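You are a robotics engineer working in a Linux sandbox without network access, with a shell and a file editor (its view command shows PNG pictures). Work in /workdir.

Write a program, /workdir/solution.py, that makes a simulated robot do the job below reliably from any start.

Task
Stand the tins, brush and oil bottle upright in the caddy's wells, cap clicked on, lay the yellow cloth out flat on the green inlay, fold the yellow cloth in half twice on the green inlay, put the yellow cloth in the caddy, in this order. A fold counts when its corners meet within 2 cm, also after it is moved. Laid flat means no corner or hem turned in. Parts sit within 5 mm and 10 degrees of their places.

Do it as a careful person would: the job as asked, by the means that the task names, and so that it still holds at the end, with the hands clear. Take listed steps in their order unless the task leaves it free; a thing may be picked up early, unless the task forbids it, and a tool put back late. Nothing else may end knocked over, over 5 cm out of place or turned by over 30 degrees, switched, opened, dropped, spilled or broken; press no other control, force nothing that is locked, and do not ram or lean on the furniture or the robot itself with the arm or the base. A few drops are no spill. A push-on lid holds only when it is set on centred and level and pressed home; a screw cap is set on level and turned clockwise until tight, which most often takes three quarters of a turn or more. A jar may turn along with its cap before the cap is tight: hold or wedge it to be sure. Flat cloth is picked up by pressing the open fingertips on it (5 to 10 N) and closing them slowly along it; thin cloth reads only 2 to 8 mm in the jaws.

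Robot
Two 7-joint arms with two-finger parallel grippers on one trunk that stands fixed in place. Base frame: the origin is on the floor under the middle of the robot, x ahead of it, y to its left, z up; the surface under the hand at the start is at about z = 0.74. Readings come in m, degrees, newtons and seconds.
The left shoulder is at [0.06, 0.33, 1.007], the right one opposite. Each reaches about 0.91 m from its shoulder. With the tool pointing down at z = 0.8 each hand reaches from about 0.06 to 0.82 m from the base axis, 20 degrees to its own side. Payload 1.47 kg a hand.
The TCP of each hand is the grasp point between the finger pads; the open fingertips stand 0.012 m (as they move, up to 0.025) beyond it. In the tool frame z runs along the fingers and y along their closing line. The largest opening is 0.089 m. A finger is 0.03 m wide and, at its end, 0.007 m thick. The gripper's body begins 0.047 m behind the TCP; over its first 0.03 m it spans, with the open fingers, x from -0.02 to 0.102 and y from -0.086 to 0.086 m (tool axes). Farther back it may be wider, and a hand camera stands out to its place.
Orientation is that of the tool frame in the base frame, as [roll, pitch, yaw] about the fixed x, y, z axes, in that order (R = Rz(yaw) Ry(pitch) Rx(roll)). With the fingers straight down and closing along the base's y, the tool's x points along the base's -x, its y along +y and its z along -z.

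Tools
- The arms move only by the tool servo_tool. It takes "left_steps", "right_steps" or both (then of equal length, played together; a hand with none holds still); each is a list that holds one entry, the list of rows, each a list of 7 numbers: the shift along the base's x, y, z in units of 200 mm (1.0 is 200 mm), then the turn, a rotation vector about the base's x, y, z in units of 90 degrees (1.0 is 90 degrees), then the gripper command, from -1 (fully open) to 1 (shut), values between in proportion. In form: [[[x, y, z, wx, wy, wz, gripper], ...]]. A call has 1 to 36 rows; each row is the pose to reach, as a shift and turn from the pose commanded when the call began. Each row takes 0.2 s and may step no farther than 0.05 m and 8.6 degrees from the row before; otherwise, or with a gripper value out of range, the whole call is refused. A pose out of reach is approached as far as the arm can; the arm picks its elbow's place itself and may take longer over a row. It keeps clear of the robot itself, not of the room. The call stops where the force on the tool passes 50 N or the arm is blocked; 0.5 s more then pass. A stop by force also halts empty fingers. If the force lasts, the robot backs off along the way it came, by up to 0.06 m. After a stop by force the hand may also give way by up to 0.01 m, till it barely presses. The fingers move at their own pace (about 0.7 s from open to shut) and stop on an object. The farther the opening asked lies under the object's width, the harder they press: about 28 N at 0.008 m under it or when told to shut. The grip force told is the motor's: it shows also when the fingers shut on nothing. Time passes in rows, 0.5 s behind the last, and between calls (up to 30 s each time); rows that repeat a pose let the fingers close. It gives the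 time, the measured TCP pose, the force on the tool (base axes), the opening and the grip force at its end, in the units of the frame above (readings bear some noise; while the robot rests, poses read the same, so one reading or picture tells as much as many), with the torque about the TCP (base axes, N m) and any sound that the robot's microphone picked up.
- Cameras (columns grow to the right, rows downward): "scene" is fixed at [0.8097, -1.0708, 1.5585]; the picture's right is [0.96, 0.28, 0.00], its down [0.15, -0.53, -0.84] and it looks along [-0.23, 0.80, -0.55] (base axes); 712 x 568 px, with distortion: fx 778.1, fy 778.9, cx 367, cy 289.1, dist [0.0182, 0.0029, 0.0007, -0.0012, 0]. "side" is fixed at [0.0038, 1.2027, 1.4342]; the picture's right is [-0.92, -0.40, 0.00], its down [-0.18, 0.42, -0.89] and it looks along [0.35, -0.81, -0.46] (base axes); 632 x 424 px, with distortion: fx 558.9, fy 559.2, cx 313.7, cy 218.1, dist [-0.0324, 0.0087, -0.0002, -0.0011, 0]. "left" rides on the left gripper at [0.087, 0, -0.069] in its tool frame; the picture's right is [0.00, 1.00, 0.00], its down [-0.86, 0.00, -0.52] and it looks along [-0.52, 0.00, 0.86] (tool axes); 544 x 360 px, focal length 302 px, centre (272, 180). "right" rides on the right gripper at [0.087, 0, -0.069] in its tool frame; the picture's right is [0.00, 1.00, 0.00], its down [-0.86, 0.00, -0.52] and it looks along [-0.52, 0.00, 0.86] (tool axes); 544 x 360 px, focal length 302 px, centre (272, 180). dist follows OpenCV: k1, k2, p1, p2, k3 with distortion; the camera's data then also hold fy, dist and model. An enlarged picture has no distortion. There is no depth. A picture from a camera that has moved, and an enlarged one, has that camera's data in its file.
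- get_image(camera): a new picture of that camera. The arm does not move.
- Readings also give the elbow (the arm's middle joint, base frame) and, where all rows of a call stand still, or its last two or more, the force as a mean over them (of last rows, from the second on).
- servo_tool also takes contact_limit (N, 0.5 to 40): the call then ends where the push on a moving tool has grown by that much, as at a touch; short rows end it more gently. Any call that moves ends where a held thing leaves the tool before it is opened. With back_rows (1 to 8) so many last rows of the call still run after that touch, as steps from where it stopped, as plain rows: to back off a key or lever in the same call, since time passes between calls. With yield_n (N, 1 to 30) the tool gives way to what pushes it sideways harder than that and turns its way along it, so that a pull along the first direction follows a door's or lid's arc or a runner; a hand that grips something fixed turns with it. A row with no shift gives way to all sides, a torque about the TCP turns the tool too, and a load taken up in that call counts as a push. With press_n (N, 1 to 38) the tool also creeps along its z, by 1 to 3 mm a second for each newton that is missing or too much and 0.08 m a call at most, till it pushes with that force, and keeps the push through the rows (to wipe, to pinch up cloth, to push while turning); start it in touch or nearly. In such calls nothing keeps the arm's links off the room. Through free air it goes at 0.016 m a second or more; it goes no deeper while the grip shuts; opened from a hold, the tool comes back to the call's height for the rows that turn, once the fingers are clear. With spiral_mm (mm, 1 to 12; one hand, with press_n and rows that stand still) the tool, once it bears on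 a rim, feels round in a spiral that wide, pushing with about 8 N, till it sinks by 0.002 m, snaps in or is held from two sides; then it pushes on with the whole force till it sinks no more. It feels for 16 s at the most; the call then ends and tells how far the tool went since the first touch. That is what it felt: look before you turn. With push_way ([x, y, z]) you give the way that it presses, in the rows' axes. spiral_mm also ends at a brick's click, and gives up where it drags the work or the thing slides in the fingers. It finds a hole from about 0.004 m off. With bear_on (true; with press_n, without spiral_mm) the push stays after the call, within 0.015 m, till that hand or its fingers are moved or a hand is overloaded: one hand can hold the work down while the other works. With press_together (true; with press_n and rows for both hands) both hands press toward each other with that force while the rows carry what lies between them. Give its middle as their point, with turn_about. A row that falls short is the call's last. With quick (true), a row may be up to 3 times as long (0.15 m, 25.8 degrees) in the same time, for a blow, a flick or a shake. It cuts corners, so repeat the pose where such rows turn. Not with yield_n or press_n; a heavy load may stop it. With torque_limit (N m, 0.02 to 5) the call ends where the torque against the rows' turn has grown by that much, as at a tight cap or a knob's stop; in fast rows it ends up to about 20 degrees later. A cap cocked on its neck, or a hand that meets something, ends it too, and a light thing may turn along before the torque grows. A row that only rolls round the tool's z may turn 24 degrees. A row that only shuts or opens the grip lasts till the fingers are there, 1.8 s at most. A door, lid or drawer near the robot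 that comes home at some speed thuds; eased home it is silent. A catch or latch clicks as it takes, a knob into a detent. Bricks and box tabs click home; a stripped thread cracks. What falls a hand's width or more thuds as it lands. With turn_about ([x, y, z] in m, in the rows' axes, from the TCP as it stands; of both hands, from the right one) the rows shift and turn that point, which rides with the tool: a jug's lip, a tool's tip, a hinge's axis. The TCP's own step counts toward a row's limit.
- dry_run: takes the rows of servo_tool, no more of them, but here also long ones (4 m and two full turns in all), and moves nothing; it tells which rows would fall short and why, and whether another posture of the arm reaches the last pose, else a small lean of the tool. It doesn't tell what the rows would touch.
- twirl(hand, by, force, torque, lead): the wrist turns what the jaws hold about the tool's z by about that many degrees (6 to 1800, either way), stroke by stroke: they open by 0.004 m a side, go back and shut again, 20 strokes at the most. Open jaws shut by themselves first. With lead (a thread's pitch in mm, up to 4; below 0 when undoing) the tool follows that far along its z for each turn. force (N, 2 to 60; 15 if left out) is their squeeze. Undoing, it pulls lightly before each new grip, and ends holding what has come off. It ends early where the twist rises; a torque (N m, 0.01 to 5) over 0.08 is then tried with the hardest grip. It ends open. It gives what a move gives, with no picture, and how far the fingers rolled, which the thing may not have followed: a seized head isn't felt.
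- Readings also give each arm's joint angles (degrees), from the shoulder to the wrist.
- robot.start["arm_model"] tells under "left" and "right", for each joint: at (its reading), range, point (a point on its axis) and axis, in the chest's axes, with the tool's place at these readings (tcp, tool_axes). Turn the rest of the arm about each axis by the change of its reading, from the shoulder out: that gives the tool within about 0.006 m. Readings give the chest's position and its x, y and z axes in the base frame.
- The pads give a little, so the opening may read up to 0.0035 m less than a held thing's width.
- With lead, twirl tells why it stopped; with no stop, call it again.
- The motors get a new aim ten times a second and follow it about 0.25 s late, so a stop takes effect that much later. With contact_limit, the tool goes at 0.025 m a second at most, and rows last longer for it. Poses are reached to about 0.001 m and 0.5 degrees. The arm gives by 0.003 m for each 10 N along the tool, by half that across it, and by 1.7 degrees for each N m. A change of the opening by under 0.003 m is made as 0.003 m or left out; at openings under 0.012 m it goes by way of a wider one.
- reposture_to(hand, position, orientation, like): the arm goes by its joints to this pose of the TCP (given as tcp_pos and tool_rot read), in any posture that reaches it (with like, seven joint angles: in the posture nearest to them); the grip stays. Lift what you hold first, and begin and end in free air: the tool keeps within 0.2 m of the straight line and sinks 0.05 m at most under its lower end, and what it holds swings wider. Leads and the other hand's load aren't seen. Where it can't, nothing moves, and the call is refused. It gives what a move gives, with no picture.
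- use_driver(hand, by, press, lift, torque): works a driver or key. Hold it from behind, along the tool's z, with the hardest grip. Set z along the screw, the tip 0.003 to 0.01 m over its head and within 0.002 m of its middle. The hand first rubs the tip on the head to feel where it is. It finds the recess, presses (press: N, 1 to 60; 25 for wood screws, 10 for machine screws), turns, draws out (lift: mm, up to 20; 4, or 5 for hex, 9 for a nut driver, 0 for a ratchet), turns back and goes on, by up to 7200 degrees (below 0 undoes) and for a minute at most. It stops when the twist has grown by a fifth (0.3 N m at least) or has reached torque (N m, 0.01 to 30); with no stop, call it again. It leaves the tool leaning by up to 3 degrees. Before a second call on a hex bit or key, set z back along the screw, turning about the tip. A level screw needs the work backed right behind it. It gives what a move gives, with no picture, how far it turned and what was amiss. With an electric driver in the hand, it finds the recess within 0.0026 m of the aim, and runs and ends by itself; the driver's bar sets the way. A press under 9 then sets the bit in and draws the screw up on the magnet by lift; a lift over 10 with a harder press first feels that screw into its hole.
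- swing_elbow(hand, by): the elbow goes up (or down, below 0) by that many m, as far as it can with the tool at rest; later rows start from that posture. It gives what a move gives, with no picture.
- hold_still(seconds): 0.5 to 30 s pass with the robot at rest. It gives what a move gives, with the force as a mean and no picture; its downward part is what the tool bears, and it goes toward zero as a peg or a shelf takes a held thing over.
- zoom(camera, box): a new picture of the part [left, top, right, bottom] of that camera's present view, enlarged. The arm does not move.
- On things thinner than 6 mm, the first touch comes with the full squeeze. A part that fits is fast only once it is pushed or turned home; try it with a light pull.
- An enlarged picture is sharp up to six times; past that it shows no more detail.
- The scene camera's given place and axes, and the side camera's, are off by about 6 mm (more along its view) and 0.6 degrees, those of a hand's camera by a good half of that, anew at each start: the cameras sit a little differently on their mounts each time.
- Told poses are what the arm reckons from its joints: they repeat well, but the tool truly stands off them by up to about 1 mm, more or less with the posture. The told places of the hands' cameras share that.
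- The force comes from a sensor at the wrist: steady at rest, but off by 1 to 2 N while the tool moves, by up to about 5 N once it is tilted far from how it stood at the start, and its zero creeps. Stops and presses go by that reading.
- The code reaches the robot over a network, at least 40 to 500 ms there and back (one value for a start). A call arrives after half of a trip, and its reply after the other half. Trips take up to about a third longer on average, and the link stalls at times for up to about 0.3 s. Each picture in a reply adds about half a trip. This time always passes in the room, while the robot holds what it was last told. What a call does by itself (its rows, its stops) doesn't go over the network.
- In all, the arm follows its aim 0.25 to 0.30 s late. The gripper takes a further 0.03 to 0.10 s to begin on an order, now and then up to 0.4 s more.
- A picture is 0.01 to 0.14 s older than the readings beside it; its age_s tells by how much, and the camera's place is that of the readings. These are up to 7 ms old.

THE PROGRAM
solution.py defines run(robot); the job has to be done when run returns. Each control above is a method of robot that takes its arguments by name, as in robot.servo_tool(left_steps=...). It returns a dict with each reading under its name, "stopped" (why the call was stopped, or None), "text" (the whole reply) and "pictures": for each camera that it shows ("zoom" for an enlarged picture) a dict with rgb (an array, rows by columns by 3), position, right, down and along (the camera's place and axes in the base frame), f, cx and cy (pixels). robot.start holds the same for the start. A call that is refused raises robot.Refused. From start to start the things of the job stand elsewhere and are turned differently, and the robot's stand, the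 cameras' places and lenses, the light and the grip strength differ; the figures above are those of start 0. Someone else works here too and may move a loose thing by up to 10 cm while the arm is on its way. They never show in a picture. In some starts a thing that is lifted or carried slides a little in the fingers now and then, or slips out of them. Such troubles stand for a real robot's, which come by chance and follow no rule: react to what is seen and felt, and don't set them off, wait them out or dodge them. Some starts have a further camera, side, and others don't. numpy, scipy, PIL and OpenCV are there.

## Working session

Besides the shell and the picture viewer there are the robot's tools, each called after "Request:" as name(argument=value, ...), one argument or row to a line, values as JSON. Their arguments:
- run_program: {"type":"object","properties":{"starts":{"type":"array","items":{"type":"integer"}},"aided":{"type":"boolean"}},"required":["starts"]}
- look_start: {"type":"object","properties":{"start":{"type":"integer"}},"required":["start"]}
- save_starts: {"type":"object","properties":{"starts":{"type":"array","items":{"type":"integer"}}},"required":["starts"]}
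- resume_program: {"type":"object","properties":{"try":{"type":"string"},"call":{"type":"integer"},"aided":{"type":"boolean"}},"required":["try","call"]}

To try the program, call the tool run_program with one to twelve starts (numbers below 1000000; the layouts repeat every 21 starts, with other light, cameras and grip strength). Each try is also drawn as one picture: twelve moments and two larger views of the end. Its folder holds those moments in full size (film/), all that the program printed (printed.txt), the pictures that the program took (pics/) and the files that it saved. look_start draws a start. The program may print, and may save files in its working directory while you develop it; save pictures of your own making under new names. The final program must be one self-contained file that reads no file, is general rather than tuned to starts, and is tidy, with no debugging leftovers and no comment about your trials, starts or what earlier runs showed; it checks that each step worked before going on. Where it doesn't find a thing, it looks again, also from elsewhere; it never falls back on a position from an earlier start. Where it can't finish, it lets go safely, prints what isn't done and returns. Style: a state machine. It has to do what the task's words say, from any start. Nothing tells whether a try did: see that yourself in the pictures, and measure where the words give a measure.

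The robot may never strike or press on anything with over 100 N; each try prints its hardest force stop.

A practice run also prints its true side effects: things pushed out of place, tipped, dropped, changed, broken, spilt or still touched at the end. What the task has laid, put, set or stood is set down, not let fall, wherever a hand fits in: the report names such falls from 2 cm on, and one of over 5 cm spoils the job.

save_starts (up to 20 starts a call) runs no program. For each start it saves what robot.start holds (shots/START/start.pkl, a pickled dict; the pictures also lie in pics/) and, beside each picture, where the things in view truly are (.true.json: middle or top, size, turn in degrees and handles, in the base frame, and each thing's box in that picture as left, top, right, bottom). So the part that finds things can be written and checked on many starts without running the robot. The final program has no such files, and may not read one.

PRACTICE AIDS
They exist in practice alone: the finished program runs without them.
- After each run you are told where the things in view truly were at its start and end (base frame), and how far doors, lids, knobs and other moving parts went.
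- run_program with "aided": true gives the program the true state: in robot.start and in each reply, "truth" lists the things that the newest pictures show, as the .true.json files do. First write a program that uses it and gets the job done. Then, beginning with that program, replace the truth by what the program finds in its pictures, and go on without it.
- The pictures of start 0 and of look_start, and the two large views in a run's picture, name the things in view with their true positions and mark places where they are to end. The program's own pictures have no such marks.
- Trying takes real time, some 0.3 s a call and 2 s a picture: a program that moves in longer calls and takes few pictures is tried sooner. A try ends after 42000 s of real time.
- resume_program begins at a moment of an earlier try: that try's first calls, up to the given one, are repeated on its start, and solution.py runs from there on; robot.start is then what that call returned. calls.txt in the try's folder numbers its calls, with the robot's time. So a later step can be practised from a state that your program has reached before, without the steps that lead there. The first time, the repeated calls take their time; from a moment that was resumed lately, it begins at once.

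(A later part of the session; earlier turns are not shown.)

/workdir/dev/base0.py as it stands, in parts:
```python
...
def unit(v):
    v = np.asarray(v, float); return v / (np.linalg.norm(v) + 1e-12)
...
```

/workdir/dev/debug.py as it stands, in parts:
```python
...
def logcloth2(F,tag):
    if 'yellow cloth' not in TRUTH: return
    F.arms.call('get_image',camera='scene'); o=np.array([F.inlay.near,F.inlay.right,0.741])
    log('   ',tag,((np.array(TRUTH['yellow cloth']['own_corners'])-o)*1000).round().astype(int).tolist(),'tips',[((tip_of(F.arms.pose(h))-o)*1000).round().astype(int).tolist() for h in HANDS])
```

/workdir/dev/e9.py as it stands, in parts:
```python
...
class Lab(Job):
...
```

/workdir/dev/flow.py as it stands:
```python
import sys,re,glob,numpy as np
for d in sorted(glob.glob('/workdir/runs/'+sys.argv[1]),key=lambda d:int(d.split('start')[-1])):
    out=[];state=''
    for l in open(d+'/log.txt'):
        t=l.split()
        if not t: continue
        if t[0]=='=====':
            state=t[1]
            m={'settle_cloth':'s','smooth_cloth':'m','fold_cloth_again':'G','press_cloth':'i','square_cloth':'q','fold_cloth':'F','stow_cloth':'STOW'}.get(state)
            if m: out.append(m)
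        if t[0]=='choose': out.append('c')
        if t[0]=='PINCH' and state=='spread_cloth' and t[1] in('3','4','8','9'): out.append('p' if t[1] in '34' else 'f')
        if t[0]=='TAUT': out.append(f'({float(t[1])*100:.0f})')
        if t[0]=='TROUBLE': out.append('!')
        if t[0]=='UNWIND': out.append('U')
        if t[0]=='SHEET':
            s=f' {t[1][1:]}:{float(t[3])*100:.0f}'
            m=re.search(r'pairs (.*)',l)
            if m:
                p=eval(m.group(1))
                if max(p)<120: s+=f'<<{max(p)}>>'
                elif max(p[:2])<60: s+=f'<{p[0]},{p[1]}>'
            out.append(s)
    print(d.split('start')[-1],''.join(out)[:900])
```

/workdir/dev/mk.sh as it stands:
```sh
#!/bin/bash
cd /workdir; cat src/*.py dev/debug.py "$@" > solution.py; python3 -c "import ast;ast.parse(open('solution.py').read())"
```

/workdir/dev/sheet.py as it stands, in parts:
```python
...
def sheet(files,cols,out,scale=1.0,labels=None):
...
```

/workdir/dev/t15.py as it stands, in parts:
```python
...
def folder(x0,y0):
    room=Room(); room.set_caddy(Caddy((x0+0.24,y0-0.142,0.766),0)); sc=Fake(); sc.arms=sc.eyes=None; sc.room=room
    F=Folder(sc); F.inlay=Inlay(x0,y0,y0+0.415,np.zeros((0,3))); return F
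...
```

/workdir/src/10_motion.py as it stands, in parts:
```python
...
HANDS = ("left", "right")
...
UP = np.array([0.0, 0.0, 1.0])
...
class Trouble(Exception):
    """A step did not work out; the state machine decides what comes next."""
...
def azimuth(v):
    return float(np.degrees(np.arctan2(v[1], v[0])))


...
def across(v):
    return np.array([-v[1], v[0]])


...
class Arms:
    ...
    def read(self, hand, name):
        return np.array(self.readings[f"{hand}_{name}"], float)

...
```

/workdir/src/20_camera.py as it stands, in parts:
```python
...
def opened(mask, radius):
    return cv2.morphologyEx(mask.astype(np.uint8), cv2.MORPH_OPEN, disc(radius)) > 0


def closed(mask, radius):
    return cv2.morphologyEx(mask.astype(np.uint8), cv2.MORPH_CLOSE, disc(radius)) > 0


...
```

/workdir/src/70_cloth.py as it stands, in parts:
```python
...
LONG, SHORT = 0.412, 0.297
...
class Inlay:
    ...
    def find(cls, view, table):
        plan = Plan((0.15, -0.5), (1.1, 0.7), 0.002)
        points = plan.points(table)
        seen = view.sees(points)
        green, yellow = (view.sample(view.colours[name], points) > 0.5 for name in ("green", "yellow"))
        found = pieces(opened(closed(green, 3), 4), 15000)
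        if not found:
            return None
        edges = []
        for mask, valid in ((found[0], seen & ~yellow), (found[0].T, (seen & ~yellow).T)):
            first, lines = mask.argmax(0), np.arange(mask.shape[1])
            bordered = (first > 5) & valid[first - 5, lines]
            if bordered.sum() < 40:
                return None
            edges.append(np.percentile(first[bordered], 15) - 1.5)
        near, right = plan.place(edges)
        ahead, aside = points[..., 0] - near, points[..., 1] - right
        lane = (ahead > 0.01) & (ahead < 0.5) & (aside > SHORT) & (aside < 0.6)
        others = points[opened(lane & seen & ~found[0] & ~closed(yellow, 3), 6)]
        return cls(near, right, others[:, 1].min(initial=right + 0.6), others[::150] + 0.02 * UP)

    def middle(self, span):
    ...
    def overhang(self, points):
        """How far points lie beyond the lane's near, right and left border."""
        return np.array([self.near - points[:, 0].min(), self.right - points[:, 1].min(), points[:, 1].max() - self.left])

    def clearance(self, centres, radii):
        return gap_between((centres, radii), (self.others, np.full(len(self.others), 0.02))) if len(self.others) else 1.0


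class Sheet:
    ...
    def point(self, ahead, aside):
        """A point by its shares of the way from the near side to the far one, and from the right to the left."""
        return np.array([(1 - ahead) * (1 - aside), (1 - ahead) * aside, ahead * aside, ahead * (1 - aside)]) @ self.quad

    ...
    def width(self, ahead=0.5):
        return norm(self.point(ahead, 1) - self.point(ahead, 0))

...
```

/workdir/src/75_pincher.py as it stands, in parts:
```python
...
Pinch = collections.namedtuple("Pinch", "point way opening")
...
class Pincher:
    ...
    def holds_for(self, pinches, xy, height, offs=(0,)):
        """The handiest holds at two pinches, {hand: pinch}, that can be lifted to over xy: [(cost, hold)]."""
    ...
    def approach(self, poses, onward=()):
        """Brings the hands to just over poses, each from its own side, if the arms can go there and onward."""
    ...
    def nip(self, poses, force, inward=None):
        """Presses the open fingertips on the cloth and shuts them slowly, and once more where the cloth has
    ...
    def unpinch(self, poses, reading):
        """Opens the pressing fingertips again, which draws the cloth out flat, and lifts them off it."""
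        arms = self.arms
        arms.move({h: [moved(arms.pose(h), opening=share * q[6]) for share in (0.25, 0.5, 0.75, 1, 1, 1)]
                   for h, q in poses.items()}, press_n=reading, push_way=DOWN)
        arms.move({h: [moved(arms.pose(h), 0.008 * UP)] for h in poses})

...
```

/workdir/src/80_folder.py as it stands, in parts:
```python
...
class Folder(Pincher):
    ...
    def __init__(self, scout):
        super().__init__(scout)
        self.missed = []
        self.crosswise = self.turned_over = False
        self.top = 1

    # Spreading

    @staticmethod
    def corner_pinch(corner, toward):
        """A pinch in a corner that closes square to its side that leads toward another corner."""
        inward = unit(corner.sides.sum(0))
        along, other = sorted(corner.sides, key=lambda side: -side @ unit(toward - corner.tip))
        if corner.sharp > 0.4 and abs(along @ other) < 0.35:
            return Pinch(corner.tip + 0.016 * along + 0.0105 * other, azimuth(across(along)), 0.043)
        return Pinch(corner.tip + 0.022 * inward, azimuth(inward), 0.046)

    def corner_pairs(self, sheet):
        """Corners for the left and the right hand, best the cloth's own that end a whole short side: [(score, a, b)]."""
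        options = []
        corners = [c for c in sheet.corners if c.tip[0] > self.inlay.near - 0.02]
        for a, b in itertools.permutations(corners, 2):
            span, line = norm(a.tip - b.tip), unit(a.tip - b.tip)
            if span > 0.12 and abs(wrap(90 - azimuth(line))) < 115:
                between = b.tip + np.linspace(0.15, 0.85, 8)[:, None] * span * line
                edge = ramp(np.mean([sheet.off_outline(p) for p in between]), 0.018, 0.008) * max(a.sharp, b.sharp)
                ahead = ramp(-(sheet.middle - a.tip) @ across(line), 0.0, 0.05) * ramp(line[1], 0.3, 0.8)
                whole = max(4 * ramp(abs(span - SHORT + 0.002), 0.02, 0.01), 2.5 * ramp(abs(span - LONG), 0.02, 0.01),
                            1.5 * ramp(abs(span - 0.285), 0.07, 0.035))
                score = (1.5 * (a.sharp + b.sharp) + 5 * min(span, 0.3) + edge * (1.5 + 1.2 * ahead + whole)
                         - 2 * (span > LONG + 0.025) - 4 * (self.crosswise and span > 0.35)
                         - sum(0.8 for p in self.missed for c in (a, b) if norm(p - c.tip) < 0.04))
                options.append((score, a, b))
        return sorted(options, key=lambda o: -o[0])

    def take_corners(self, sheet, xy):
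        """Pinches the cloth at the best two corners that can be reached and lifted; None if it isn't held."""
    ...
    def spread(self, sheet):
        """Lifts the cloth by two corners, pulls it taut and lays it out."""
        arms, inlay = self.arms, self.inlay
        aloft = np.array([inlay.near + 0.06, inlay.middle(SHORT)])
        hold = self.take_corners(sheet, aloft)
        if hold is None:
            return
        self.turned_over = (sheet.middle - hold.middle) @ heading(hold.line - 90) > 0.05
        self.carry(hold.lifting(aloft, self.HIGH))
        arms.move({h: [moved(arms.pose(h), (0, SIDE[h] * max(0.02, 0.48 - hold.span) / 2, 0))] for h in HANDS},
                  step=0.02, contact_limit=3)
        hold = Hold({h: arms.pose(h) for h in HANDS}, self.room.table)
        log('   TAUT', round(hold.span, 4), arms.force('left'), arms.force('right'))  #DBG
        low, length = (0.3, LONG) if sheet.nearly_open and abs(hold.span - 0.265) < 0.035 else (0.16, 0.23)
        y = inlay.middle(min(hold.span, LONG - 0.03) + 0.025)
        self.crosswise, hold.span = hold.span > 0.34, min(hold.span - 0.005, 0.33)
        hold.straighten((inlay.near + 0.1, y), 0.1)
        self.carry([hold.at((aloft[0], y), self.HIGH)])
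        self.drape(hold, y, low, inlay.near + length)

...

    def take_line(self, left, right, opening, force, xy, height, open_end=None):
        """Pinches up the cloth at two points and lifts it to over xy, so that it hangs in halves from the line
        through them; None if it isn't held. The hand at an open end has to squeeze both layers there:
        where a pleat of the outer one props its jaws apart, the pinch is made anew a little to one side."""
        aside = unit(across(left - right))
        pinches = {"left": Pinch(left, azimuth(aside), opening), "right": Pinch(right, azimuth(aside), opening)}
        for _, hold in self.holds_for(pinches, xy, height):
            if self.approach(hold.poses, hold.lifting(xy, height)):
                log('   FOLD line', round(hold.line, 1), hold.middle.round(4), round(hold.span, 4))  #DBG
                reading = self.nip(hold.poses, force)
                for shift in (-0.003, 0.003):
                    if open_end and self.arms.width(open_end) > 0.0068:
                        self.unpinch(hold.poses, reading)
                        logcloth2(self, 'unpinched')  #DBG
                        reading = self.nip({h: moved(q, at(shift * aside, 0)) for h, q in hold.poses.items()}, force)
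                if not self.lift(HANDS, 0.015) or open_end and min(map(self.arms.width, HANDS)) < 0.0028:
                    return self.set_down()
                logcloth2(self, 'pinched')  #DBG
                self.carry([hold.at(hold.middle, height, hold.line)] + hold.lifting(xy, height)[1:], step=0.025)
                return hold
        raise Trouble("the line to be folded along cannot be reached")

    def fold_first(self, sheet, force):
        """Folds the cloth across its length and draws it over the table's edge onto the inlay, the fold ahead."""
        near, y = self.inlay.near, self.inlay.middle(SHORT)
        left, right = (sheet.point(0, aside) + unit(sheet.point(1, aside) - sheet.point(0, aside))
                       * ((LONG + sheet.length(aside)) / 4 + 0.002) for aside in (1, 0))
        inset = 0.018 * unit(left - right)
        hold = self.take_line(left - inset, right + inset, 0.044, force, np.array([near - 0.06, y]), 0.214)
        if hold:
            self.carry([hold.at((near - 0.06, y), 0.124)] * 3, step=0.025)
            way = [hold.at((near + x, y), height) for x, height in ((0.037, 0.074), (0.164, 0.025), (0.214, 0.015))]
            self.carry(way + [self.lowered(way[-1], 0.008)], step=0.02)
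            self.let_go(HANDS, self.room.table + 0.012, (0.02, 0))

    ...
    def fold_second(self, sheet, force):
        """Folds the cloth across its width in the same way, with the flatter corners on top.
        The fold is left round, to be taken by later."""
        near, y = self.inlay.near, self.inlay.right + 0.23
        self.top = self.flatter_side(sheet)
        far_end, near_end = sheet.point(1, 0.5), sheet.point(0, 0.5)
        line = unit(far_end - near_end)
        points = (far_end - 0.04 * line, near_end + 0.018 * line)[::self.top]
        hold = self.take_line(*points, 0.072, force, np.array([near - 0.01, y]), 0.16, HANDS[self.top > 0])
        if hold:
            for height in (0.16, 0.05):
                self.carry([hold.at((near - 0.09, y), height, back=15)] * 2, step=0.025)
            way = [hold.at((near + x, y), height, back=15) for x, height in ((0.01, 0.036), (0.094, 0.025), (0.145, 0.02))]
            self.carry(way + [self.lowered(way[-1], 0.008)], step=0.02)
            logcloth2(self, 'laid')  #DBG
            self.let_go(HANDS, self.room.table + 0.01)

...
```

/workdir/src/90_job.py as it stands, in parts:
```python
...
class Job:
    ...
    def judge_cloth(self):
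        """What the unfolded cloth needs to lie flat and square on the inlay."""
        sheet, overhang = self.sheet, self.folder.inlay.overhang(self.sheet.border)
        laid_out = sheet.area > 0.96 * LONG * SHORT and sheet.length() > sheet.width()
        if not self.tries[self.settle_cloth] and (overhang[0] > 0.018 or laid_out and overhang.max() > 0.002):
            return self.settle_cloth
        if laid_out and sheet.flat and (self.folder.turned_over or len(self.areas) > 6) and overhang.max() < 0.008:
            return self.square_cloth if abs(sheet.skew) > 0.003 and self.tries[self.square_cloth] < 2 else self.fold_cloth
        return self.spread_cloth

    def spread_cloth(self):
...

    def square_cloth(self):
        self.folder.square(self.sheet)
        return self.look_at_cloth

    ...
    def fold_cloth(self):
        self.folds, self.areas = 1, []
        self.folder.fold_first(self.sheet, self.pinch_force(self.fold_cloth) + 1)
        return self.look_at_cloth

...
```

View /tmp/a.png

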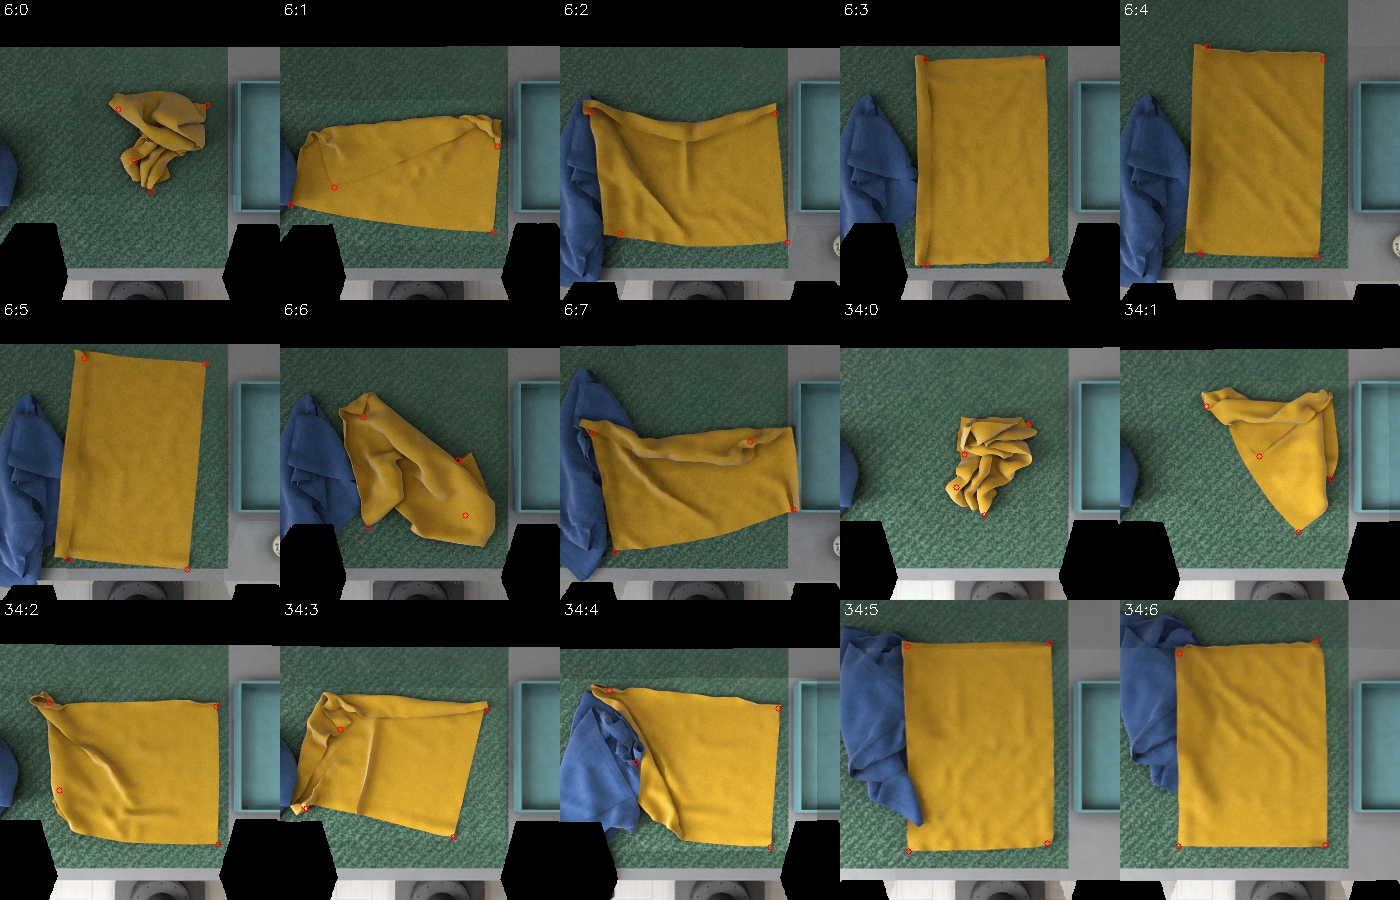

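```bash
cd /workdir; cp -r src dev/src_ctx14; python3 - <<'E'
import re
def sub(f,a,b,n=1):
    s=open(f).read(); assert s.count(a)>=1,(f,a); open(f,'w').write(s.replace(a,b,n))
f='src/70_cloth.py'
sub(f,"""        others = points[opened(lane & seen & ~found[0] & ~closed(yellow, 3), 6)]
        return cls(near, right, others[:, 1].min(initial=right + 0.6), others[::150] + 0.02 * UP)
""","""        others = opened(lane & seen & ~found[0] & ~closed(yellow, 3), 6)
        return cls(near, right, points[others][:, 1].min(initial=right + 0.6), points[::6, ::6][others[::6, ::6]] + 0.012 * UP)
""")
sub(f,"np.full(len(self.others), 0.02)","np.full(len(self.others), 0.026)")
f='src/80_folder.py'
sub(f,"""        self.crosswise = self.turned_over = False
        self.top = 1
""","""        self.crosswise = self.turned_over = False
        self.creased = {"near": False, "far": False}
        self.top = 1
""")
sub(f,"""        low, length = (0.3, LONG) if sheet.nearly_open and abs(hold.span - 0.265) < 0.035 else (0.16, 0.23)
""","""        by_its_end = sheet.nearly_open and abs(hold.span - 0.265) < 0.035
        low, length = (0.3, LONG) if by_its_end else (0.16, 0.23)
        ends = ("far", "near") if self.turned_over else ("near", "far")
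        self.creased = {end: by_its_end and creased[was] for end, was in zip(("near", "far"), ends)}
""")
sub(f,"""        hold = self.take_corners(sheet, aloft)
        if hold is None:
            return
""","""        hold = self.take_corners(sheet, aloft)
        if hold is None:
            return
        creased, self.creased = self.creased, dict.fromkeys(self.creased, False)
""")
sub(f,"""        self.crosswise = self.turned_over = False
        for corner""","""        self.crosswise = self.turned_over = False
        self.creased = dict.fromkeys(self.creased, False)
        for corner""")
sub(f,"""    def take_line(self, left,""",'''    @staticmethod
    def line_pinches(left, right):
        way = azimuth(across(left - right))
        return {"left": Pinch(left, way, 0.044), "right": Pinch(right, way, 0.044)}

    def crease(self, sheet):
        """Creases the near half of the flat cloth along its middle, and draws it flat again. Once the cloth is
        turned over and folded, this half lies under the other, out of the fingers' reach, and bends where it was creased."""
        near_end, middle = sheet.point(0, 0.5), sheet.point(0.5, 0.5)
        line = unit(middle - near_end)
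        points = (near_end + 0.018 * line, middle - 0.04 * line)
        options = [option for order in (1, -1) for option in self.holds_for(self.line_pinches(*points[::order]), np.mean(points, 0), 0.02)]
        for _, hold in sorted(options, key=lambda o: o[0]):
            if self.approach(hold.poses):
                reading = self.nip(hold.poses, 5.5)
                self.creased["near"] = all(map(self.holds, HANDS))
                logcloth2(self, 'creased')  #DBG
                return self.unpinch(hold.poses, reading)
        raise Trouble("the line to be creased cannot be reached")

    def take_line(self, left,''')
sub(f,"def take_line(self, left, right, opening, force,","def take_line(self, left, right, force,")
sub(f,"""        pinches = {"left": Pinch(left, azimuth(aside), opening), "right": Pinch(right, azimuth(aside), opening)}
        for _, hold in self.holds_for(pinches, xy, height):""","""        for _, hold in self.holds_for(self.line_pinches(left, right), xy, height):""")
sub(f,"open_end and min(map(self.arms.width, HANDS)) < 0.0028","open_end and self.arms.width(open_end) < 0.0028")
sub(f,"right + inset, 0.044, force","right + inset, force")
sub(f,"*points, 0.072, force","*points, force")
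f='src/90_job.py'
sub(f,"""        if laid_out and sheet.flat and (self.folder.turned_over or len(self.areas) > 6) and overhang.max() < 0.008:
            return self.square_cloth if abs(sheet.skew) > 0.003 and self.tries[self.square_cloth] < 2 else self.fold_cloth
        return self.spread_cloth
""","""        if laid_out and sheet.flat and overhang.max() < 0.008:
            self.areas = []
            if self.folder.creased["far"] and self.folder.turned_over:
                return self.square_cloth if abs(sheet.skew) > 0.003 and self.tries[self.square_cloth] < 2 else self.fold_cloth
            if not self.folder.creased["near"] and self.tries[self.crease_cloth] < 2:
                return self.crease_cloth
        return self.spread_cloth
""")
sub(f,"""    def square_cloth(self):""","""    def crease_cloth(self):
        self.folder.crease(self.sheet)
        return self.look_at_cloth

    def square_cloth(self):""")
sub(f,"self.folds, self.areas = 1, []","self.folds = 1")
sub('dev/flow.py',"'settle_cloth':'s',","'settle_cloth':'s','crease_cloth':'K',")
E
cat > dev/e10.py <<'E'
Lab.LIMIT=5400
Job.MISFIT={1:0.02,2:0.04}
E
cat dev/lh.py | head -30; dev/mk.sh dev/e9.py dev/e10.py; grep -n "def ramp" -A6 src/*.py
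```

```text
"""folds and stows of whole runs"""
exec(open('/workdir/dev/lg.py').read().split('for pat in')[0])
want=sys.argv[2] if len(sys.argv)>2 else '12is'
for d in sorted(glob.glob('/workdir/runs/'+sys.argv[1]),key=lambda d:int(d.split('start')[-1])):
    on=None; last=''; nf=0
    for l in open(d+'/log.txt').read().split('\n'):
        t=l.split()
        if not t: continue
        if t[0]=='=====' and t[1] in('fold_cloth','stow_cloth','fold_cloth_again','press_cloth'):
            on={'stow_cloth':'s','fold_cloth':'1','fold_cloth_again':'2','press_cloth':'i'}[t[1]]
            if on not in want: on=None
            else: print('s'+d.split('start')[-1],'#'+t[-1],on,last)
        if t[0]=='SHEET' and ' c ' in l:
            c=np.array(eval(re.search(r' c (.*) pairs',l).group(1)))
            last=' '.join([t[1],''.join(t[4:10]),state(c)])
            if on: print('   ->',last); on=None
        if on and t[0] in('pinched','hung','straight','laid'):
            c=np.array(eval(l.split(t[0])[1].split('tips')[0])); m=np.array(eval(l.split('tips')[1]))[:,:2].astype(float)
            if t[0]=='pinched':
                u=m[0]-m[1]; u/=np.linalg.norm(u); n=np.array([u[1],-u[0]]); e=c[:,:2]-m[1]
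                print('    pinched',w,'n',S(e@n),'u',S(e@u))
            else: print('   ',t[0],state(c).split(' ',1)[1])
        if t[0]=='PINCH': w=l.split('[[')[0].split(' ',5)[-1].replace(' ','').replace('0.00','')
        if on and t[0]=='SIDES': print('   ',l.strip())
src/20_camera.py:176:def ramp(x, low, high):
src/20_camera.py-177-    return np.clip((x - low) / (high - low), 0, 1)
src/20_camera.py-178-
src/20_camera.py-179-
src/20_camera.py-180-def usual_grey(rgb):
src/20_camera.py-181-    """The middle colour of a picture's paler, nearly colourless pixels."""
src/20_camera.py-182-    r, g, b, light = shares(rgb)
```

Request:
run_program(
  starts=[0,1,2,5,6,9,10,11,13,15,18,20],
  aided=true,
)

```text
start 0: the program ran to its end; ended at 735 s after 362 calls; force stops 0; side effects: none; picture: runs/090_start0/film.png
truly, at the start (base frame, m): polish tin middle [0.441, -0.191, 0.762], turned -89.0 degrees; wax tin middle [0.433, -0.266, 0.762], turned 114.0 degrees; oil bottle middle [0.434, -0.341, 0.782], turned -84.0 degrees; dusting brush middle [0.481, -0.003, 0.748], turned 17.0 degrees; black bottle cap middle [0.492, -0.379, 0.749], turned 100.0 degrees; yellow cloth middle [0.631, 0.088, 0.763], its own corners [[0.568, 0.133, 0.741], [0.521, 0.071, 0.753], [0.729, 0.063, 0.744], [0.645, 0.188, 0.741]], 21% lying open; green inlay top [0.688, 0.227, 0.74], turned -90.0 degrees; caddy top [0.648, -0.238, 0.745], turned -90.0 degrees; caddy middle [0.648, -0.27, 0.753], turned -90.0 degrees
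truly, at the end (base frame, m): polish tin middle [0.441, -0.191, 0.762], turned -89.0 degrees; wax tin middle [0.433, -0.266, 0.762], turned 114.0 degrees; oil bottle middle [0.434, -0.341, 0.782], turned -84.0 degrees; dusting brush middle [0.644, -0.435, 0.748], turned -91.0 degrees; black bottle cap middle [0.492, -0.379, 0.749], turned 100.0 degrees; yellow cloth middle [0.658, -0.253, 0.751], its own corners [[0.558, -0.187, 0.746], [0.566, -0.184, 0.762], [0.563, -0.168, 0.753], [0.569, -0.182, 0.746]], 26% lying open; green inlay top [0.688, 0.227, 0.74], turned -90.0 degrees; caddy top [0.648, -0.238, 0.745], turned -90.0 degrees; blue t-shirt middle [0.595, 0.382, 0.762], its own corners (two of the hem, then the upper outer ends) [[0.544, 0.359, 0.743], [0.599, 0.388, 0.742], [0.627, 0.32, 0.741], [0.551, 0.497, 0.741]], the middle of its top edge [0.64, 0.417, 0.742], 22% lying open; caddy middle [0.648, -0.27, 0.753], turned -90.0 degrees
done True rounds 7 4159

start 1: the program ran to its end; ended at 1140 s after 598 calls; force stops 0; side effects: none; picture: runs/090_start1/film.png
truly, at the start (base frame, m): polish tin middle [0.452, -0.123, 0.762], turned -169.0 degrees; wax tin middle [0.474, -0.237, 0.762], turned -139.0 degrees; oil bottle middle [0.457, -0.323, 0.782], turned -27.0 degrees; dusting brush middle [0.471, 0.048, 0.748], turned 33.0 degrees; black bottle cap middle [0.405, -0.233, 0.749], turned 4.0 degrees; yellow cloth middle [0.657, 0.104, 0.759], its own corners [[0.609, 0.146, 0.741], [0.543, 0.116, 0.759], [0.728, 0.013, 0.743], [0.719, 0.21, 0.745]], 24% lying open; green inlay top [0.688, 0.327, 0.74], turned -90.0 degrees; caddy top [0.648, -0.138, 0.745], turned -90.0 degrees; blue t-shirt middle [0.594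, 0.482, 0.762], its own corners (two of the hem, then the upper outer ends) [[0.544, 0.459, 0.743], [0.599, 0.488, 0.742], [0.627, 0.42, 0.741], [0.551, 0.597, 0.741]], the middle of its top edge [0.64, 0.517, 0.742], 22% lying open; caddy middle [0.648, -0.17, 0.753], turned -90.0 degrees
truly, at the end (base frame, m): polish tin middle [0.452, -0.123, 0.762], turned -169.0 degrees; wax tin middle [0.474, -0.237, 0.762], turned -139.0 degrees; oil bottle middle [0.457, -0.323, 0.782], turned -27.0 degrees; dusting brush middle [0.647, -0.334, 0.748], turned 0.0 degrees; black bottle cap middle [0.405, -0.233, 0.749], turned 4.0 degrees; yellow cloth middle [0.532, 0.169, 0.745], its own corners [[0.443, 0.03, 0.741], [0.434, 0.301, 0.744], [0.418, 0.285, 0.749], [0.44, 0.052, 0.757]], 45% lying open; green inlay top [0.688, 0.327, 0.74], turned -90.0 degrees; caddy top [0.648, -0.138, 0.745], turned -90.0 degrees; blue t-shirt middle [0.594, 0.482, 0.762], its own corners (two of the hem, then the upper outer ends) [[0.544, 0.459, 0.743], [0.599, 0.488, 0.742], [0.627, 0.42, 0.741], [0.551, 0.597, 0.741]], the middle of its top edge [0.64, 0.517, 0.742], 22% lying open; caddy middle [0.648, -0.17, 0.753], turned -90.0 degrees
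time up
done False rounds 13 5540

start 2: the program ran to its end; ended at 766 s after 395 calls; force stops 0; side effects: none; picture: runs/090_start2/film.png
truly, at the start (base frame, m): polish tin middle [0.512, -0.211, 0.762], turned -117.0 degrees; wax tin middle [0.519, -0.338, 0.762], turned 34.0 degrees; oil bottle middle [0.472, -0.4, 0.782], turned -4.0 degrees; dusting brush middle [0.526, -0.093, 0.748], turned -3.0 degrees; black bottle cap middle [0.539, -0.406, 0.749], turned -21.0 degrees; yellow cloth middle [0.761, 0.034, 0.759], its own corners [[0.702, 0.039, 0.741], [0.666, -0.016, 0.762], [0.866, -0.01, 0.742], [0.744, 0.146, 0.744]], 21% lying open; green inlay top [0.738, 0.227, 0.74], turned -90.0 degrees; caddy top [0.698, -0.238, 0.745], turned -90.0 degrees; caddy middle [0.698, -0.27, 0.753], turned -90.0 degrees; blue t-shirt middle [0.645, 0.382, 0.762], its own corners (two of the hem, then the upper outer ends) [[0.594, 0.359, 0.743], [0.649, 0.388, 0.742], [0.677, 0.32, 0.741], [0.601, 0.497, 0.741]], the middle of its top edge [0.69, 0.417, 0.742], 22% lying open
truly, at the end (base frame, m): polish tin middle [0.512, -0.211, 0.762], turned -117.0 degrees; wax tin middle [0.519, -0.338, 0.762], turned 34.0 degrees; oil bottle middle [0.472, -0.4, 0.782], turned -4.0 degrees; dusting brush middle [0.696, -0.435, 0.748], turned -47.0 degrees; black bottle cap middle [0.539, -0.406, 0.749], turned -21.0 degrees; yellow cloth middle [0.697, -0.237, 0.749], its own corners [[0.787, -0.155, 0.752], [0.786, -0.156, 0.746], [0.791, -0.158, 0.746], [0.79, -0.168, 0.756]], 26% lying open; green inlay top [0.738, 0.227, 0.74], turned -90.0 degrees; caddy top [0.698, -0.238, 0.745], turned -90.0 degrees; blue t-shirt middle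 [0.645, 0.382, 0.762], its own corners (two of the hem, then the upper outer ends) [[0.594, 0.359, 0.743], [0.649, 0.388, 0.742], [0.677, 0.32, 0.741], [0.601, 0.497, 0.741]], the middle of its top edge [0.69, 0.417, 0.742], 22% lying open
Setback: the left hand did not arrive (stopped in row 2 (left hand): the arm was blocked (arm near the other arm); the commanded pose is now the measured one)
done True rounds 8 4336

start 5: the program ran to its end; ended at 735 s after 354 calls; force stops 1, the hardest at 71 N; side effects: none; picture: runs/090_start5/film.png
truly, at the start (base frame, m): polish tin middle [0.492, -0.244, 0.762], turned -87.0 degrees; wax tin middle [0.459, -0.33, 0.762], turned -12.0 degrees; oil bottle middle [0.525, -0.349, 0.782], turned 143.0 degrees; dusting brush middle [0.5, -0.144, 0.748], turned 35.0 degrees; black bottle cap middle [0.504, -0.458, 0.749], turned 160.0 degrees; yellow cloth middle [0.699, 0.022, 0.756], its own corners [[0.645, 0.07, 0.741], [0.58, 0.041, 0.757], [0.754, -0.099, 0.743], [0.743, 0.064, 0.742]], 23% lying open; green inlay top [0.738, 0.177, 0.74], turned -90.0 degrees; caddy top [0.698, -0.288, 0.745], turned -90.0 degrees; caddy middle [0.698, -0.32, 0.753], turned -90.0 degrees
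truly, at the end (base frame, m): polish tin middle [0.492, -0.244, 0.762], turned -87.0 degrees; wax tin middle [0.459, -0.33, 0.762], turned -12.0 degrees; oil bottle middle [0.525, -0.349, 0.782], turned 143.0 degrees; dusting brush middle [0.589, -0.18, 0.748], turned -86.0 degrees; black bottle cap middle [0.504, -0.458, 0.749], turned 160.0 degrees; yellow cloth middle [0.694, -0.287, 0.749], its own corners [[0.787, -0.206, 0.746], [0.785, -0.215, 0.749], [0.78, -0.2, 0.754], [0.78, -0.204, 0.749]], 26% lying open; green inlay top [0.738, 0.177, 0.74], turned -90.0 degrees; caddy top [0.698, -0.288, 0.745], turned -90.0 degrees; blue t-shirt middle [0.645, 0.332, 0.762], its own corners (two of the hem, then the upper outer ends) [[0.594, 0.309, 0.743], [0.649, 0.338, 0.742], [0.677, 0.27, 0.741], [0.601, 0.447, 0.741]], the middle of its top edge [0.69, 0.367, 0.742], 22% lying open
Setback: the right hand did not arrive (stopped in row 11 (right hand): the force on the tool passed its limit at 71 N (the readings are from after the stop); the commanded pose is now the measured one)
done True rounds 5 4209

start 6: the program ran to its end; ended at 699 s after 365 calls; force stops 0; side effects: none; picture: runs/090_start6/film.png
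truly, at the start (base frame, m): polish tin middle [0.454, -0.289, 0.762], turned -121.0 degrees; wax tin middle [0.469, -0.441, 0.762], turned 24.0 degrees; oil bottle middle [0.449, -0.355, 0.782], turned -83.0 degrees; dusting brush middle [0.565, -0.086, 0.748], turned 16.0 degrees; black bottle cap middle [0.387, -0.392, 0.749], turned -175.0 degrees; yellow cloth middle [0.671, -0.044, 0.762], its own corners [[0.627, 0.011, 0.741], [0.565, -0.023, 0.76], [0.737, -0.134, 0.742], [0.729, 0.043, 0.741]], 20% lying open; green inlay top [0.688, 0.177, 0.74], turned -90.0 degrees; caddy top [0.648, -0.288, 0.745], turned -90.0 degrees; caddy middle [0.648, -0.32, 0.753], turned -90.0 degrees
truly, at the end (base frame, m): polish tin middle [0.454, -0.289, 0.762], turned -121.0 degrees; wax tin middle [0.469, -0.441, 0.762], turned 24.0 degrees; oil bottle middle [0.449, -0.355, 0.782], turned -83.0 degrees; dusting brush middle [0.677, -0.325, 0.753], turned 66.0 degrees; black bottle cap middle [0.387, -0.392, 0.749], turned -175.0 degrees; yellow cloth middle [0.641, -0.293, 0.752], its own corners [[0.538, -0.227, 0.753], [0.542, -0.229, 0.749], [0.536, -0.234, 0.746], [0.537, -0.23, 0.753]], 25% lying open; green inlay top [0.688, 0.177, 0.74], turned -90.0 degrees; caddy top [0.648, -0.288, 0.745], turned -90.0 degrees; blue t-shirt middle [0.595, 0.332, 0.762], its own corners (two of the hem, then the upper outer ends) [[0.544, 0.309, 0.743], [0.599, 0.338, 0.742], [0.628, 0.27, 0.741], [0.551, 0.447, 0.741]], the middle of its top edge [0.64, 0.367, 0.742], 22% lying open; caddy middle [0.648, -0.32, 0.753], turned -90.0 degrees
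Setback: the right hand did not arrive (stopped in row 11 (right hand): the held thing left the tool; the commanded pose is now the measured one)
done True rounds 7 4406

start 9: the program ran to its end; ended at 526 s after 264 calls; force stops 0; side effects: none; picture: runs/090_start9/film.png
truly, at the start (base frame, m): polish tin middle [0.358, -0.185, 0.762], turned -168.0 degrees; wax tin middle [0.33, -0.364, 0.762], turned 113.0 degrees; oil bottle middle [0.333, -0.301, 0.782], turned 73.0 degrees; dusting brush middle [0.463, -0.07, 0.748], turned 13.0 degrees; black bottle cap middle [0.326, -0.44, 0.749], turned 136.0 degrees; yellow cloth middle [0.486, 0.041, 0.757], its own corners [[0.405, 0.061, 0.741], [0.372, 0.008, 0.762], [0.581, -0.027, 0.741], [0.606, 0.154, 0.742]], 31% lying open; green inlay top [0.588, 0.227, 0.74], turned -90.0 degrees; caddy top [0.548, -0.238, 0.745], turned -90.0 degrees; caddy middle [0.548, -0.27, 0.753], turned -90.0 degrees
truly, at the end (base frame, m): polish tin middle [0.358, -0.185, 0.762], turned -168.0 degrees; wax tin middle [0.33, -0.364, 0.762], turned 113.0 degrees; oil bottle middle [0.333, -0.301, 0.782], turned 73.0 degrees; dusting brush middle [0.55, -0.431, 0.748], turned -87.0 degrees; black bottle cap middle [0.326, -0.44, 0.749], turned 136.0 degrees; yellow cloth middle [0.548, -0.249, 0.749], its own corners [[0.643, -0.176, 0.747], [0.639, -0.17, 0.751], [0.638, -0.168, 0.748], [0.638, -0.171, 0.747]], 26% lying open; green inlay top [0.588, 0.227, 0.74], turned -90.0 degrees; caddy top [0.548, -0.238, 0.745], turned -90.0 degrees; blue t-shirt middle [0.495, 0.382, 0.762], its own corners (two of the hem, then the upper outer ends) [[0.444, 0.359, 0.743], [0.499, 0.388, 0.742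], [0.527, 0.32, 0.741], [0.451, 0.497, 0.741]], the middle of its top edge [0.54, 0.417, 0.742], 22% lying open; caddy middle [0.548, -0.27, 0.753], turned -90.0 degrees
done True rounds 4 3037

start 10: the program ran to its end; ended at 1017 s after 502 calls; force stops 0; side effects: care brush on the floor; picture: runs/090_start10/film.png
truly, at the start (base frame, m): polish tin middle [0.365, -0.255, 0.762], turned -76.0 degrees; wax tin middle [0.352, -0.366, 0.762], turned -102.0 degrees; oil bottle middle [0.304, -0.251, 0.782], turned 91.0 degrees; dusting brush middle [0.396, -0.068, 0.748], turned 34.0 degrees; black bottle cap middle [0.313, -0.44, 0.749], turned 115.0 degrees; yellow cloth middle [0.548, 0.031, 0.762], its own corners [[0.48, 0.063, 0.741], [0.43, 0.006, 0.751], [0.61, -0.048, 0.741], [0.533, 0.08, 0.772]], 19% lying open; green inlay top [0.588, 0.177, 0.74], turned -90.0 degrees; caddy top [0.548, -0.288, 0.745], turned -90.0 degrees; caddy middle [0.548, -0.32, 0.753], turned -90.0 degrees; blue t-shirt middle [0.495, 0.332, 0.762], its own corners (two of the hem, then the upper outer ends) [[0.444, 0.309, 0.743], [0.499, 0.338, 0.742], [0.527, 0.27, 0.741], [0.451, 0.447, 0.741]], the middle of its top edge [0.54, 0.367, 0.742], 22% lying open
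truly, at the end (base frame, m): polish tin middle [0.348, -0.242, 0.762], turned -73.0 degrees; wax tin middle [0.31, -0.339, 0.762], turned -61.0 degrees; oil bottle middle [0.304, -0.251, 0.782], turned 91.0 degrees; dusting brush middle [0.584, -0.645, 0.008], turned 78.0 degrees; black bottle cap middle [0.313, -0.44, 0.749], turned 115.0 degrees; yellow cloth middle [0.432, 0.021, 0.743], its own corners [[0.337, 0.169, 0.741], [0.336, -0.128, 0.741], [0.333, -0.128, 0.741], [0.337, 0.167, 0.743]], 50% lying open; green inlay top [0.588, 0.177, 0.74], turned -90.0 degrees; caddy top [0.507, -0.264, 0.745], turned -114.0 degrees; blue t-shirt middle [0.495, 0.332, 0.762], its own corners (two of the hem, then the upper outer ends) [[0.444, 0.309, 0.743], [0.499, 0.338, 0.742], [0.527, 0.27, 0.741], [0.451, 0.447, 0.741]], the middle of its top edge [0.54, 0.367, 0.742], 22% lying open; caddy middle [0.494, -0.293, 0.753], turned -114.0 degrees
Setback: the left hand did not arrive (out of reach)
Setback: the left hand did not arrive (stopped in row 3 (left hand): the held thing left the tool; the commanded pose is now the measured one)
Setback: the right hand did not arrive (out of reach)
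Setback: the right hand did not arrive (out of reach)
time up
done False rounds 14 5427

start 11: the program ran to its end; ended at 662 s after 359 calls; force stops 0; side effects: none; picture: runs/090_start11/film.png
truly, at the start (base frame, m): polish tin middle [0.525, -0.227, 0.762], turned -102.0 degrees; wax tin middle [0.493, -0.313, 0.762], turned 132.0 degrees; oil bottle middle [0.501, -0.389, 0.782], turned -81.0 degrees; dusting brush middle [0.632, -0.111, 0.748], turned -24.0 degrees; black bottle cap middle [0.548, -0.379, 0.749], turned -19.0 degrees; yellow cloth middle [0.71, 0.01, 0.758], its own corners [[0.659, 0.048, 0.741], [0.607, 0.021, 0.768], [0.769, -0.113, 0.742], [0.78, 0.117, 0.744]], 26% lying open; green inlay top [0.738, 0.177, 0.74], turned -90.0 degrees; caddy top [0.698, -0.288, 0.745], turned -90.0 degrees; caddy middle [0.698, -0.32, 0.753], turned -90.0 degrees
truly, at the end (base frame, m): polish tin middle [0.525, -0.227, 0.762], turned -102.0 degrees; wax tin middle [0.493, -0.313, 0.762], turned 132.0 degrees; oil bottle middle [0.501, -0.389, 0.782], turned -81.0 degrees; dusting brush middle [0.693, -0.482, 0.748], turned -88.0 degrees; black bottle cap middle [0.548, -0.379, 0.749], turned -19.0 degrees; yellow cloth middle [0.699, -0.292, 0.749], its own corners [[0.801, -0.224, 0.748], [0.797, -0.231, 0.751], [0.794, -0.215, 0.753], [0.796, -0.219, 0.752]], 26% lying open; green inlay top [0.738, 0.177, 0.74], turned -90.0 degrees; caddy top [0.698, -0.288, 0.745], turned -90.0 degrees; blue t-shirt middle [0.645, 0.332, 0.762], its own corners (two of the hem, then the upper outer ends) [[0.594, 0.309, 0.743], [0.649, 0.338, 0.742], [0.677, 0.27, 0.741], [0.601, 0.447, 0.741]], the middle of its top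 edge [0.69, 0.367, 0.742], 22% lying open
done True rounds 6 3944

start 13: the program ran to its end; ended at 596 s after 308 calls; force stops 0; side effects: none; picture: runs/090_start13/film.png
truly, at the start (base frame, m): polish tin middle [0.467, -0.174, 0.762], turned -13.0 degrees; wax tin middle [0.411, -0.292, 0.762], turned 1.0 degrees; oil bottle middle [0.47, -0.281, 0.782], turned 25.0 degrees; dusting brush middle [0.51, 0.043, 0.748], turned 21.0 degrees; black bottle cap middle [0.425, -0.379, 0.749], turned 152.0 degrees; yellow cloth middle [0.634, 0.086, 0.762], its own corners [[0.572, 0.148, 0.741], [0.516, 0.092, 0.748], [0.701, 0.002, 0.741], [0.637, 0.131, 0.774]], 18% lying open; green inlay top [0.688, 0.277, 0.74], turned -90.0 degrees; caddy top [0.648, -0.188, 0.745], turned -90.0 degrees; caddy middle [0.648, -0.22, 0.753], turned -90.0 degrees
truly, at the end (base frame, m): polish tin middle [0.467, -0.174, 0.762], turned -13.0 degrees; wax tin middle [0.411, -0.292, 0.762], turned 1.0 degrees; oil bottle middle [0.47, -0.281, 0.782], turned 25.0 degrees; dusting brush middle [0.645, -0.386, 0.748], turned 42.0 degrees; black bottle cap middle [0.425, -0.379, 0.749], turned 152.0 degrees; yellow cloth middle [0.645, -0.193, 0.75], its own corners [[0.541, -0.128, 0.754], [0.544, -0.129, 0.752], [0.538, -0.132, 0.746], [0.539, -0.142, 0.749]], 25% lying open; green inlay top [0.688, 0.277, 0.74], turned -90.0 degrees; caddy top [0.648, -0.188, 0.745], turned -90.0 degrees; blue t-shirt middle [0.595, 0.432, 0.762], its own corners (two of the hem, then the upper outer ends) [[0.544, 0.409, 0.743], [0.599, 0.438, 0.742], [0.627, 0.37, 0.741], [0.551, 0.547, 0.741]], the middle of its top edge [0.64, 0.467, 0.742], 22% lying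 open
done True rounds 5 3690

start 15: the program ran to its end; ended at 1027 s after 501 calls; force stops 0; side effects: none; picture: runs/090_start15/film.png
truly, at the start (base frame, m): polish tin middle [0.492, -0.148, 0.762], turned 144.0 degrees; wax tin middle [0.476, -0.256, 0.762], turned 124.0 degrees; oil bottle middle [0.539, -0.287, 0.782], turned -90.0 degrees; dusting brush middle [0.614, -0.024, 0.748], turned -13.0 degrees; black bottle cap middle [0.487, -0.362, 0.749], turned -146.0 degrees; yellow cloth middle [0.659, 0.06, 0.761], its own corners [[0.604, 0.106, 0.741], [0.542, 0.06, 0.757], [0.719, -0.008, 0.741], [0.669, 0.098, 0.773]], 19% lying open; green inlay top [0.738, 0.277, 0.74], turned -90.0 degrees; caddy top [0.698, -0.188, 0.745], turned -90.0 degrees; caddy middle [0.698, -0.22, 0.753], turned -90.0 degrees
truly, at the end (base frame, m): polish tin middle [0.492, -0.148, 0.762], turned 144.0 degrees; wax tin middle [0.476, -0.256, 0.762], turned 124.0 degrees; oil bottle middle [0.539, -0.287, 0.782], turned -90.0 degrees; dusting brush middle [0.694, -0.391, 0.748], turned 85.0 degrees; black bottle cap middle [0.487, -0.362, 0.749], turned -146.0 degrees; yellow cloth middle [0.707, 0.084, 0.742], its own corners [[0.886, -0.046, 0.755], [0.865, 0.216, 0.744], [0.512, 0.243, 0.741], [0.499, -0.022, 0.752]], 89% lying open; green inlay top [0.738, 0.277, 0.74], turned -90.0 degrees; caddy top [0.698, -0.188, 0.745], turned -90.0 degrees; caddy middle [0.698, -0.22, 0.753], turned -90.0 degrees; blue t-shirt middle [0.645, 0.432, 0.762], its own corners (two of the hem, then the upper outer ends) [[0.594, 0.409, 0.743], [0.649, 0.438, 0.742], [0.677, 0.37, 0.741], [0.601, 0.547, 0.741]], the middle of its top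 edge [0.69, 0.467, 0.742], 22% lying open
time up
done False rounds 16 5556

start 18: the program ran to its end; ended at 601 s after 307 calls; force stops 0; side effects: none; picture: runs/090_start18/film.png
truly, at the start (base frame, m): polish tin middle [0.44, -0.228, 0.762], turned -87.0 degrees; wax tin middle [0.463, -0.407, 0.762], turned -96.0 degrees; oil bottle middle [0.428, -0.479, 0.782], turned 169.0 degrees; dusting brush middle [0.481, -0.057, 0.748], turned -28.0 degrees; black bottle cap middle [0.484, -0.295, 0.749], turned -21.0 degrees; yellow cloth middle [0.683, -0.006, 0.76], its own corners [[0.64, 0.046, 0.741], [0.573, 0.026, 0.759], [0.718, -0.126, 0.741], [0.782, 0.07, 0.742]], 24% lying open; green inlay top [0.688, 0.177, 0.74], turned -90.0 degrees; caddy top [0.648, -0.288, 0.745], turned -90.0 degrees; caddy middle [0.648, -0.32, 0.753], turned -90.0 degrees
truly, at the end (base frame, m): polish tin middle [0.44, -0.228, 0.762], turned -87.0 degrees; wax tin middle [0.463, -0.407, 0.762], turned -96.0 degrees; oil bottle middle [0.428, -0.479, 0.782], turned 169.0 degrees; dusting brush middle [0.646, -0.487, 0.748], turned 0.0 degrees; black bottle cap middle [0.484, -0.295, 0.749], turned -21.0 degrees; yellow cloth middle [0.648, -0.291, 0.749], its own corners [[0.744, -0.215, 0.748], [0.743, -0.216, 0.747], [0.748, -0.219, 0.746], [0.749, -0.232, 0.761]], 26% lying open; green inlay top [0.688, 0.177, 0.74], turned -90.0 degrees; caddy top [0.648, -0.288, 0.745], turned -90.0 degrees; blue t-shirt middle [0.595, 0.332, 0.762], its own corners (two of the hem, then the upper outer ends) [[0.544, 0.309, 0.743], [0.599, 0.338, 0.742], [0.627, 0.27, 0.741], [0.551, 0.447, 0.741]], the middle of its top edge [0.64, 0.367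, 0.742], 22% lying open; caddy middle [0.648, -0.32, 0.753], turned -90.0 degrees
done True rounds 5 3217

start 20: the program ran to its end; ended at 889 s after 451 calls; force stops 0; side effects: none; picture: runs/090_start20/film.png
truly, at the start (base frame, m): polish tin middle [0.336, -0.2, 0.762], turned 108.0 degrees; wax tin middle [0.317, -0.286, 0.762], turned -179.0 degrees; oil bottle middle [0.387, -0.314, 0.782], turned -77.0 degrees; dusting brush middle [0.469, -0.08, 0.748], turned -9.0 degrees; black bottle cap middle [0.307, -0.386, 0.749], turned 92.0 degrees; yellow cloth middle [0.635, 0.002, 0.758], its own corners [[0.563, 0.061, 0.741], [0.508, 0.003, 0.755], [0.723, -0.069, 0.744], [0.689, 0.071, 0.752]], 27% lying open; green inlay top [0.588, 0.227, 0.74], turned -90.0 degrees; caddy top [0.548, -0.238, 0.745], turned -90.0 degrees; caddy middle [0.548, -0.27, 0.753], turned -90.0 degrees; blue t-shirt middle [0.495, 0.382, 0.762], its own corners (two of the hem, then the upper outer ends) [[0.444, 0.359, 0.743], [0.499, 0.388, 0.742], [0.527, 0.32, 0.741], [0.451, 0.497, 0.741]], the middle of its top edge [0.54, 0.417, 0.742], 22% lying open
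truly, at the end (base frame, m): polish tin middle [0.336, -0.2, 0.762], turned 108.0 degrees; wax tin middle [0.317, -0.286, 0.762], turned -179.0 degrees; oil bottle middle [0.387, -0.314, 0.782], turned -77.0 degrees; dusting brush middle [0.544, -0.44, 0.748], turned 65.0 degrees; black bottle cap middle [0.307, -0.386, 0.749], turned 92.0 degrees; yellow cloth middle [0.564, 0.055, 0.742], its own corners [[0.737, 0.196, 0.759], [0.7, -0.085, 0.757], [0.365, -0.094, 0.745], [0.367, 0.186, 0.741]], 90% lying open; green inlay top [0.588, 0.227, 0.74], turned -90.0 degrees; caddy top [0.548, -0.238, 0.745], turned -90.0 degrees; caddy middle [0.548, -0.27, 0.753], turned -90.0 degrees; blue t-shirt middle [0.494, 0.382, 0.762], its own corners (two of the hem, then the upper outer ends) [[0.444, 0.359, 0.743], [0.499, 0.388, 0.742], [0.528, 0.32, 0.741], [0.451, 0.497, 0.741]], the middle of its top edge [0.54, 0.417, 0.742], 22% lying open
time up
done False rounds 11 5410
```

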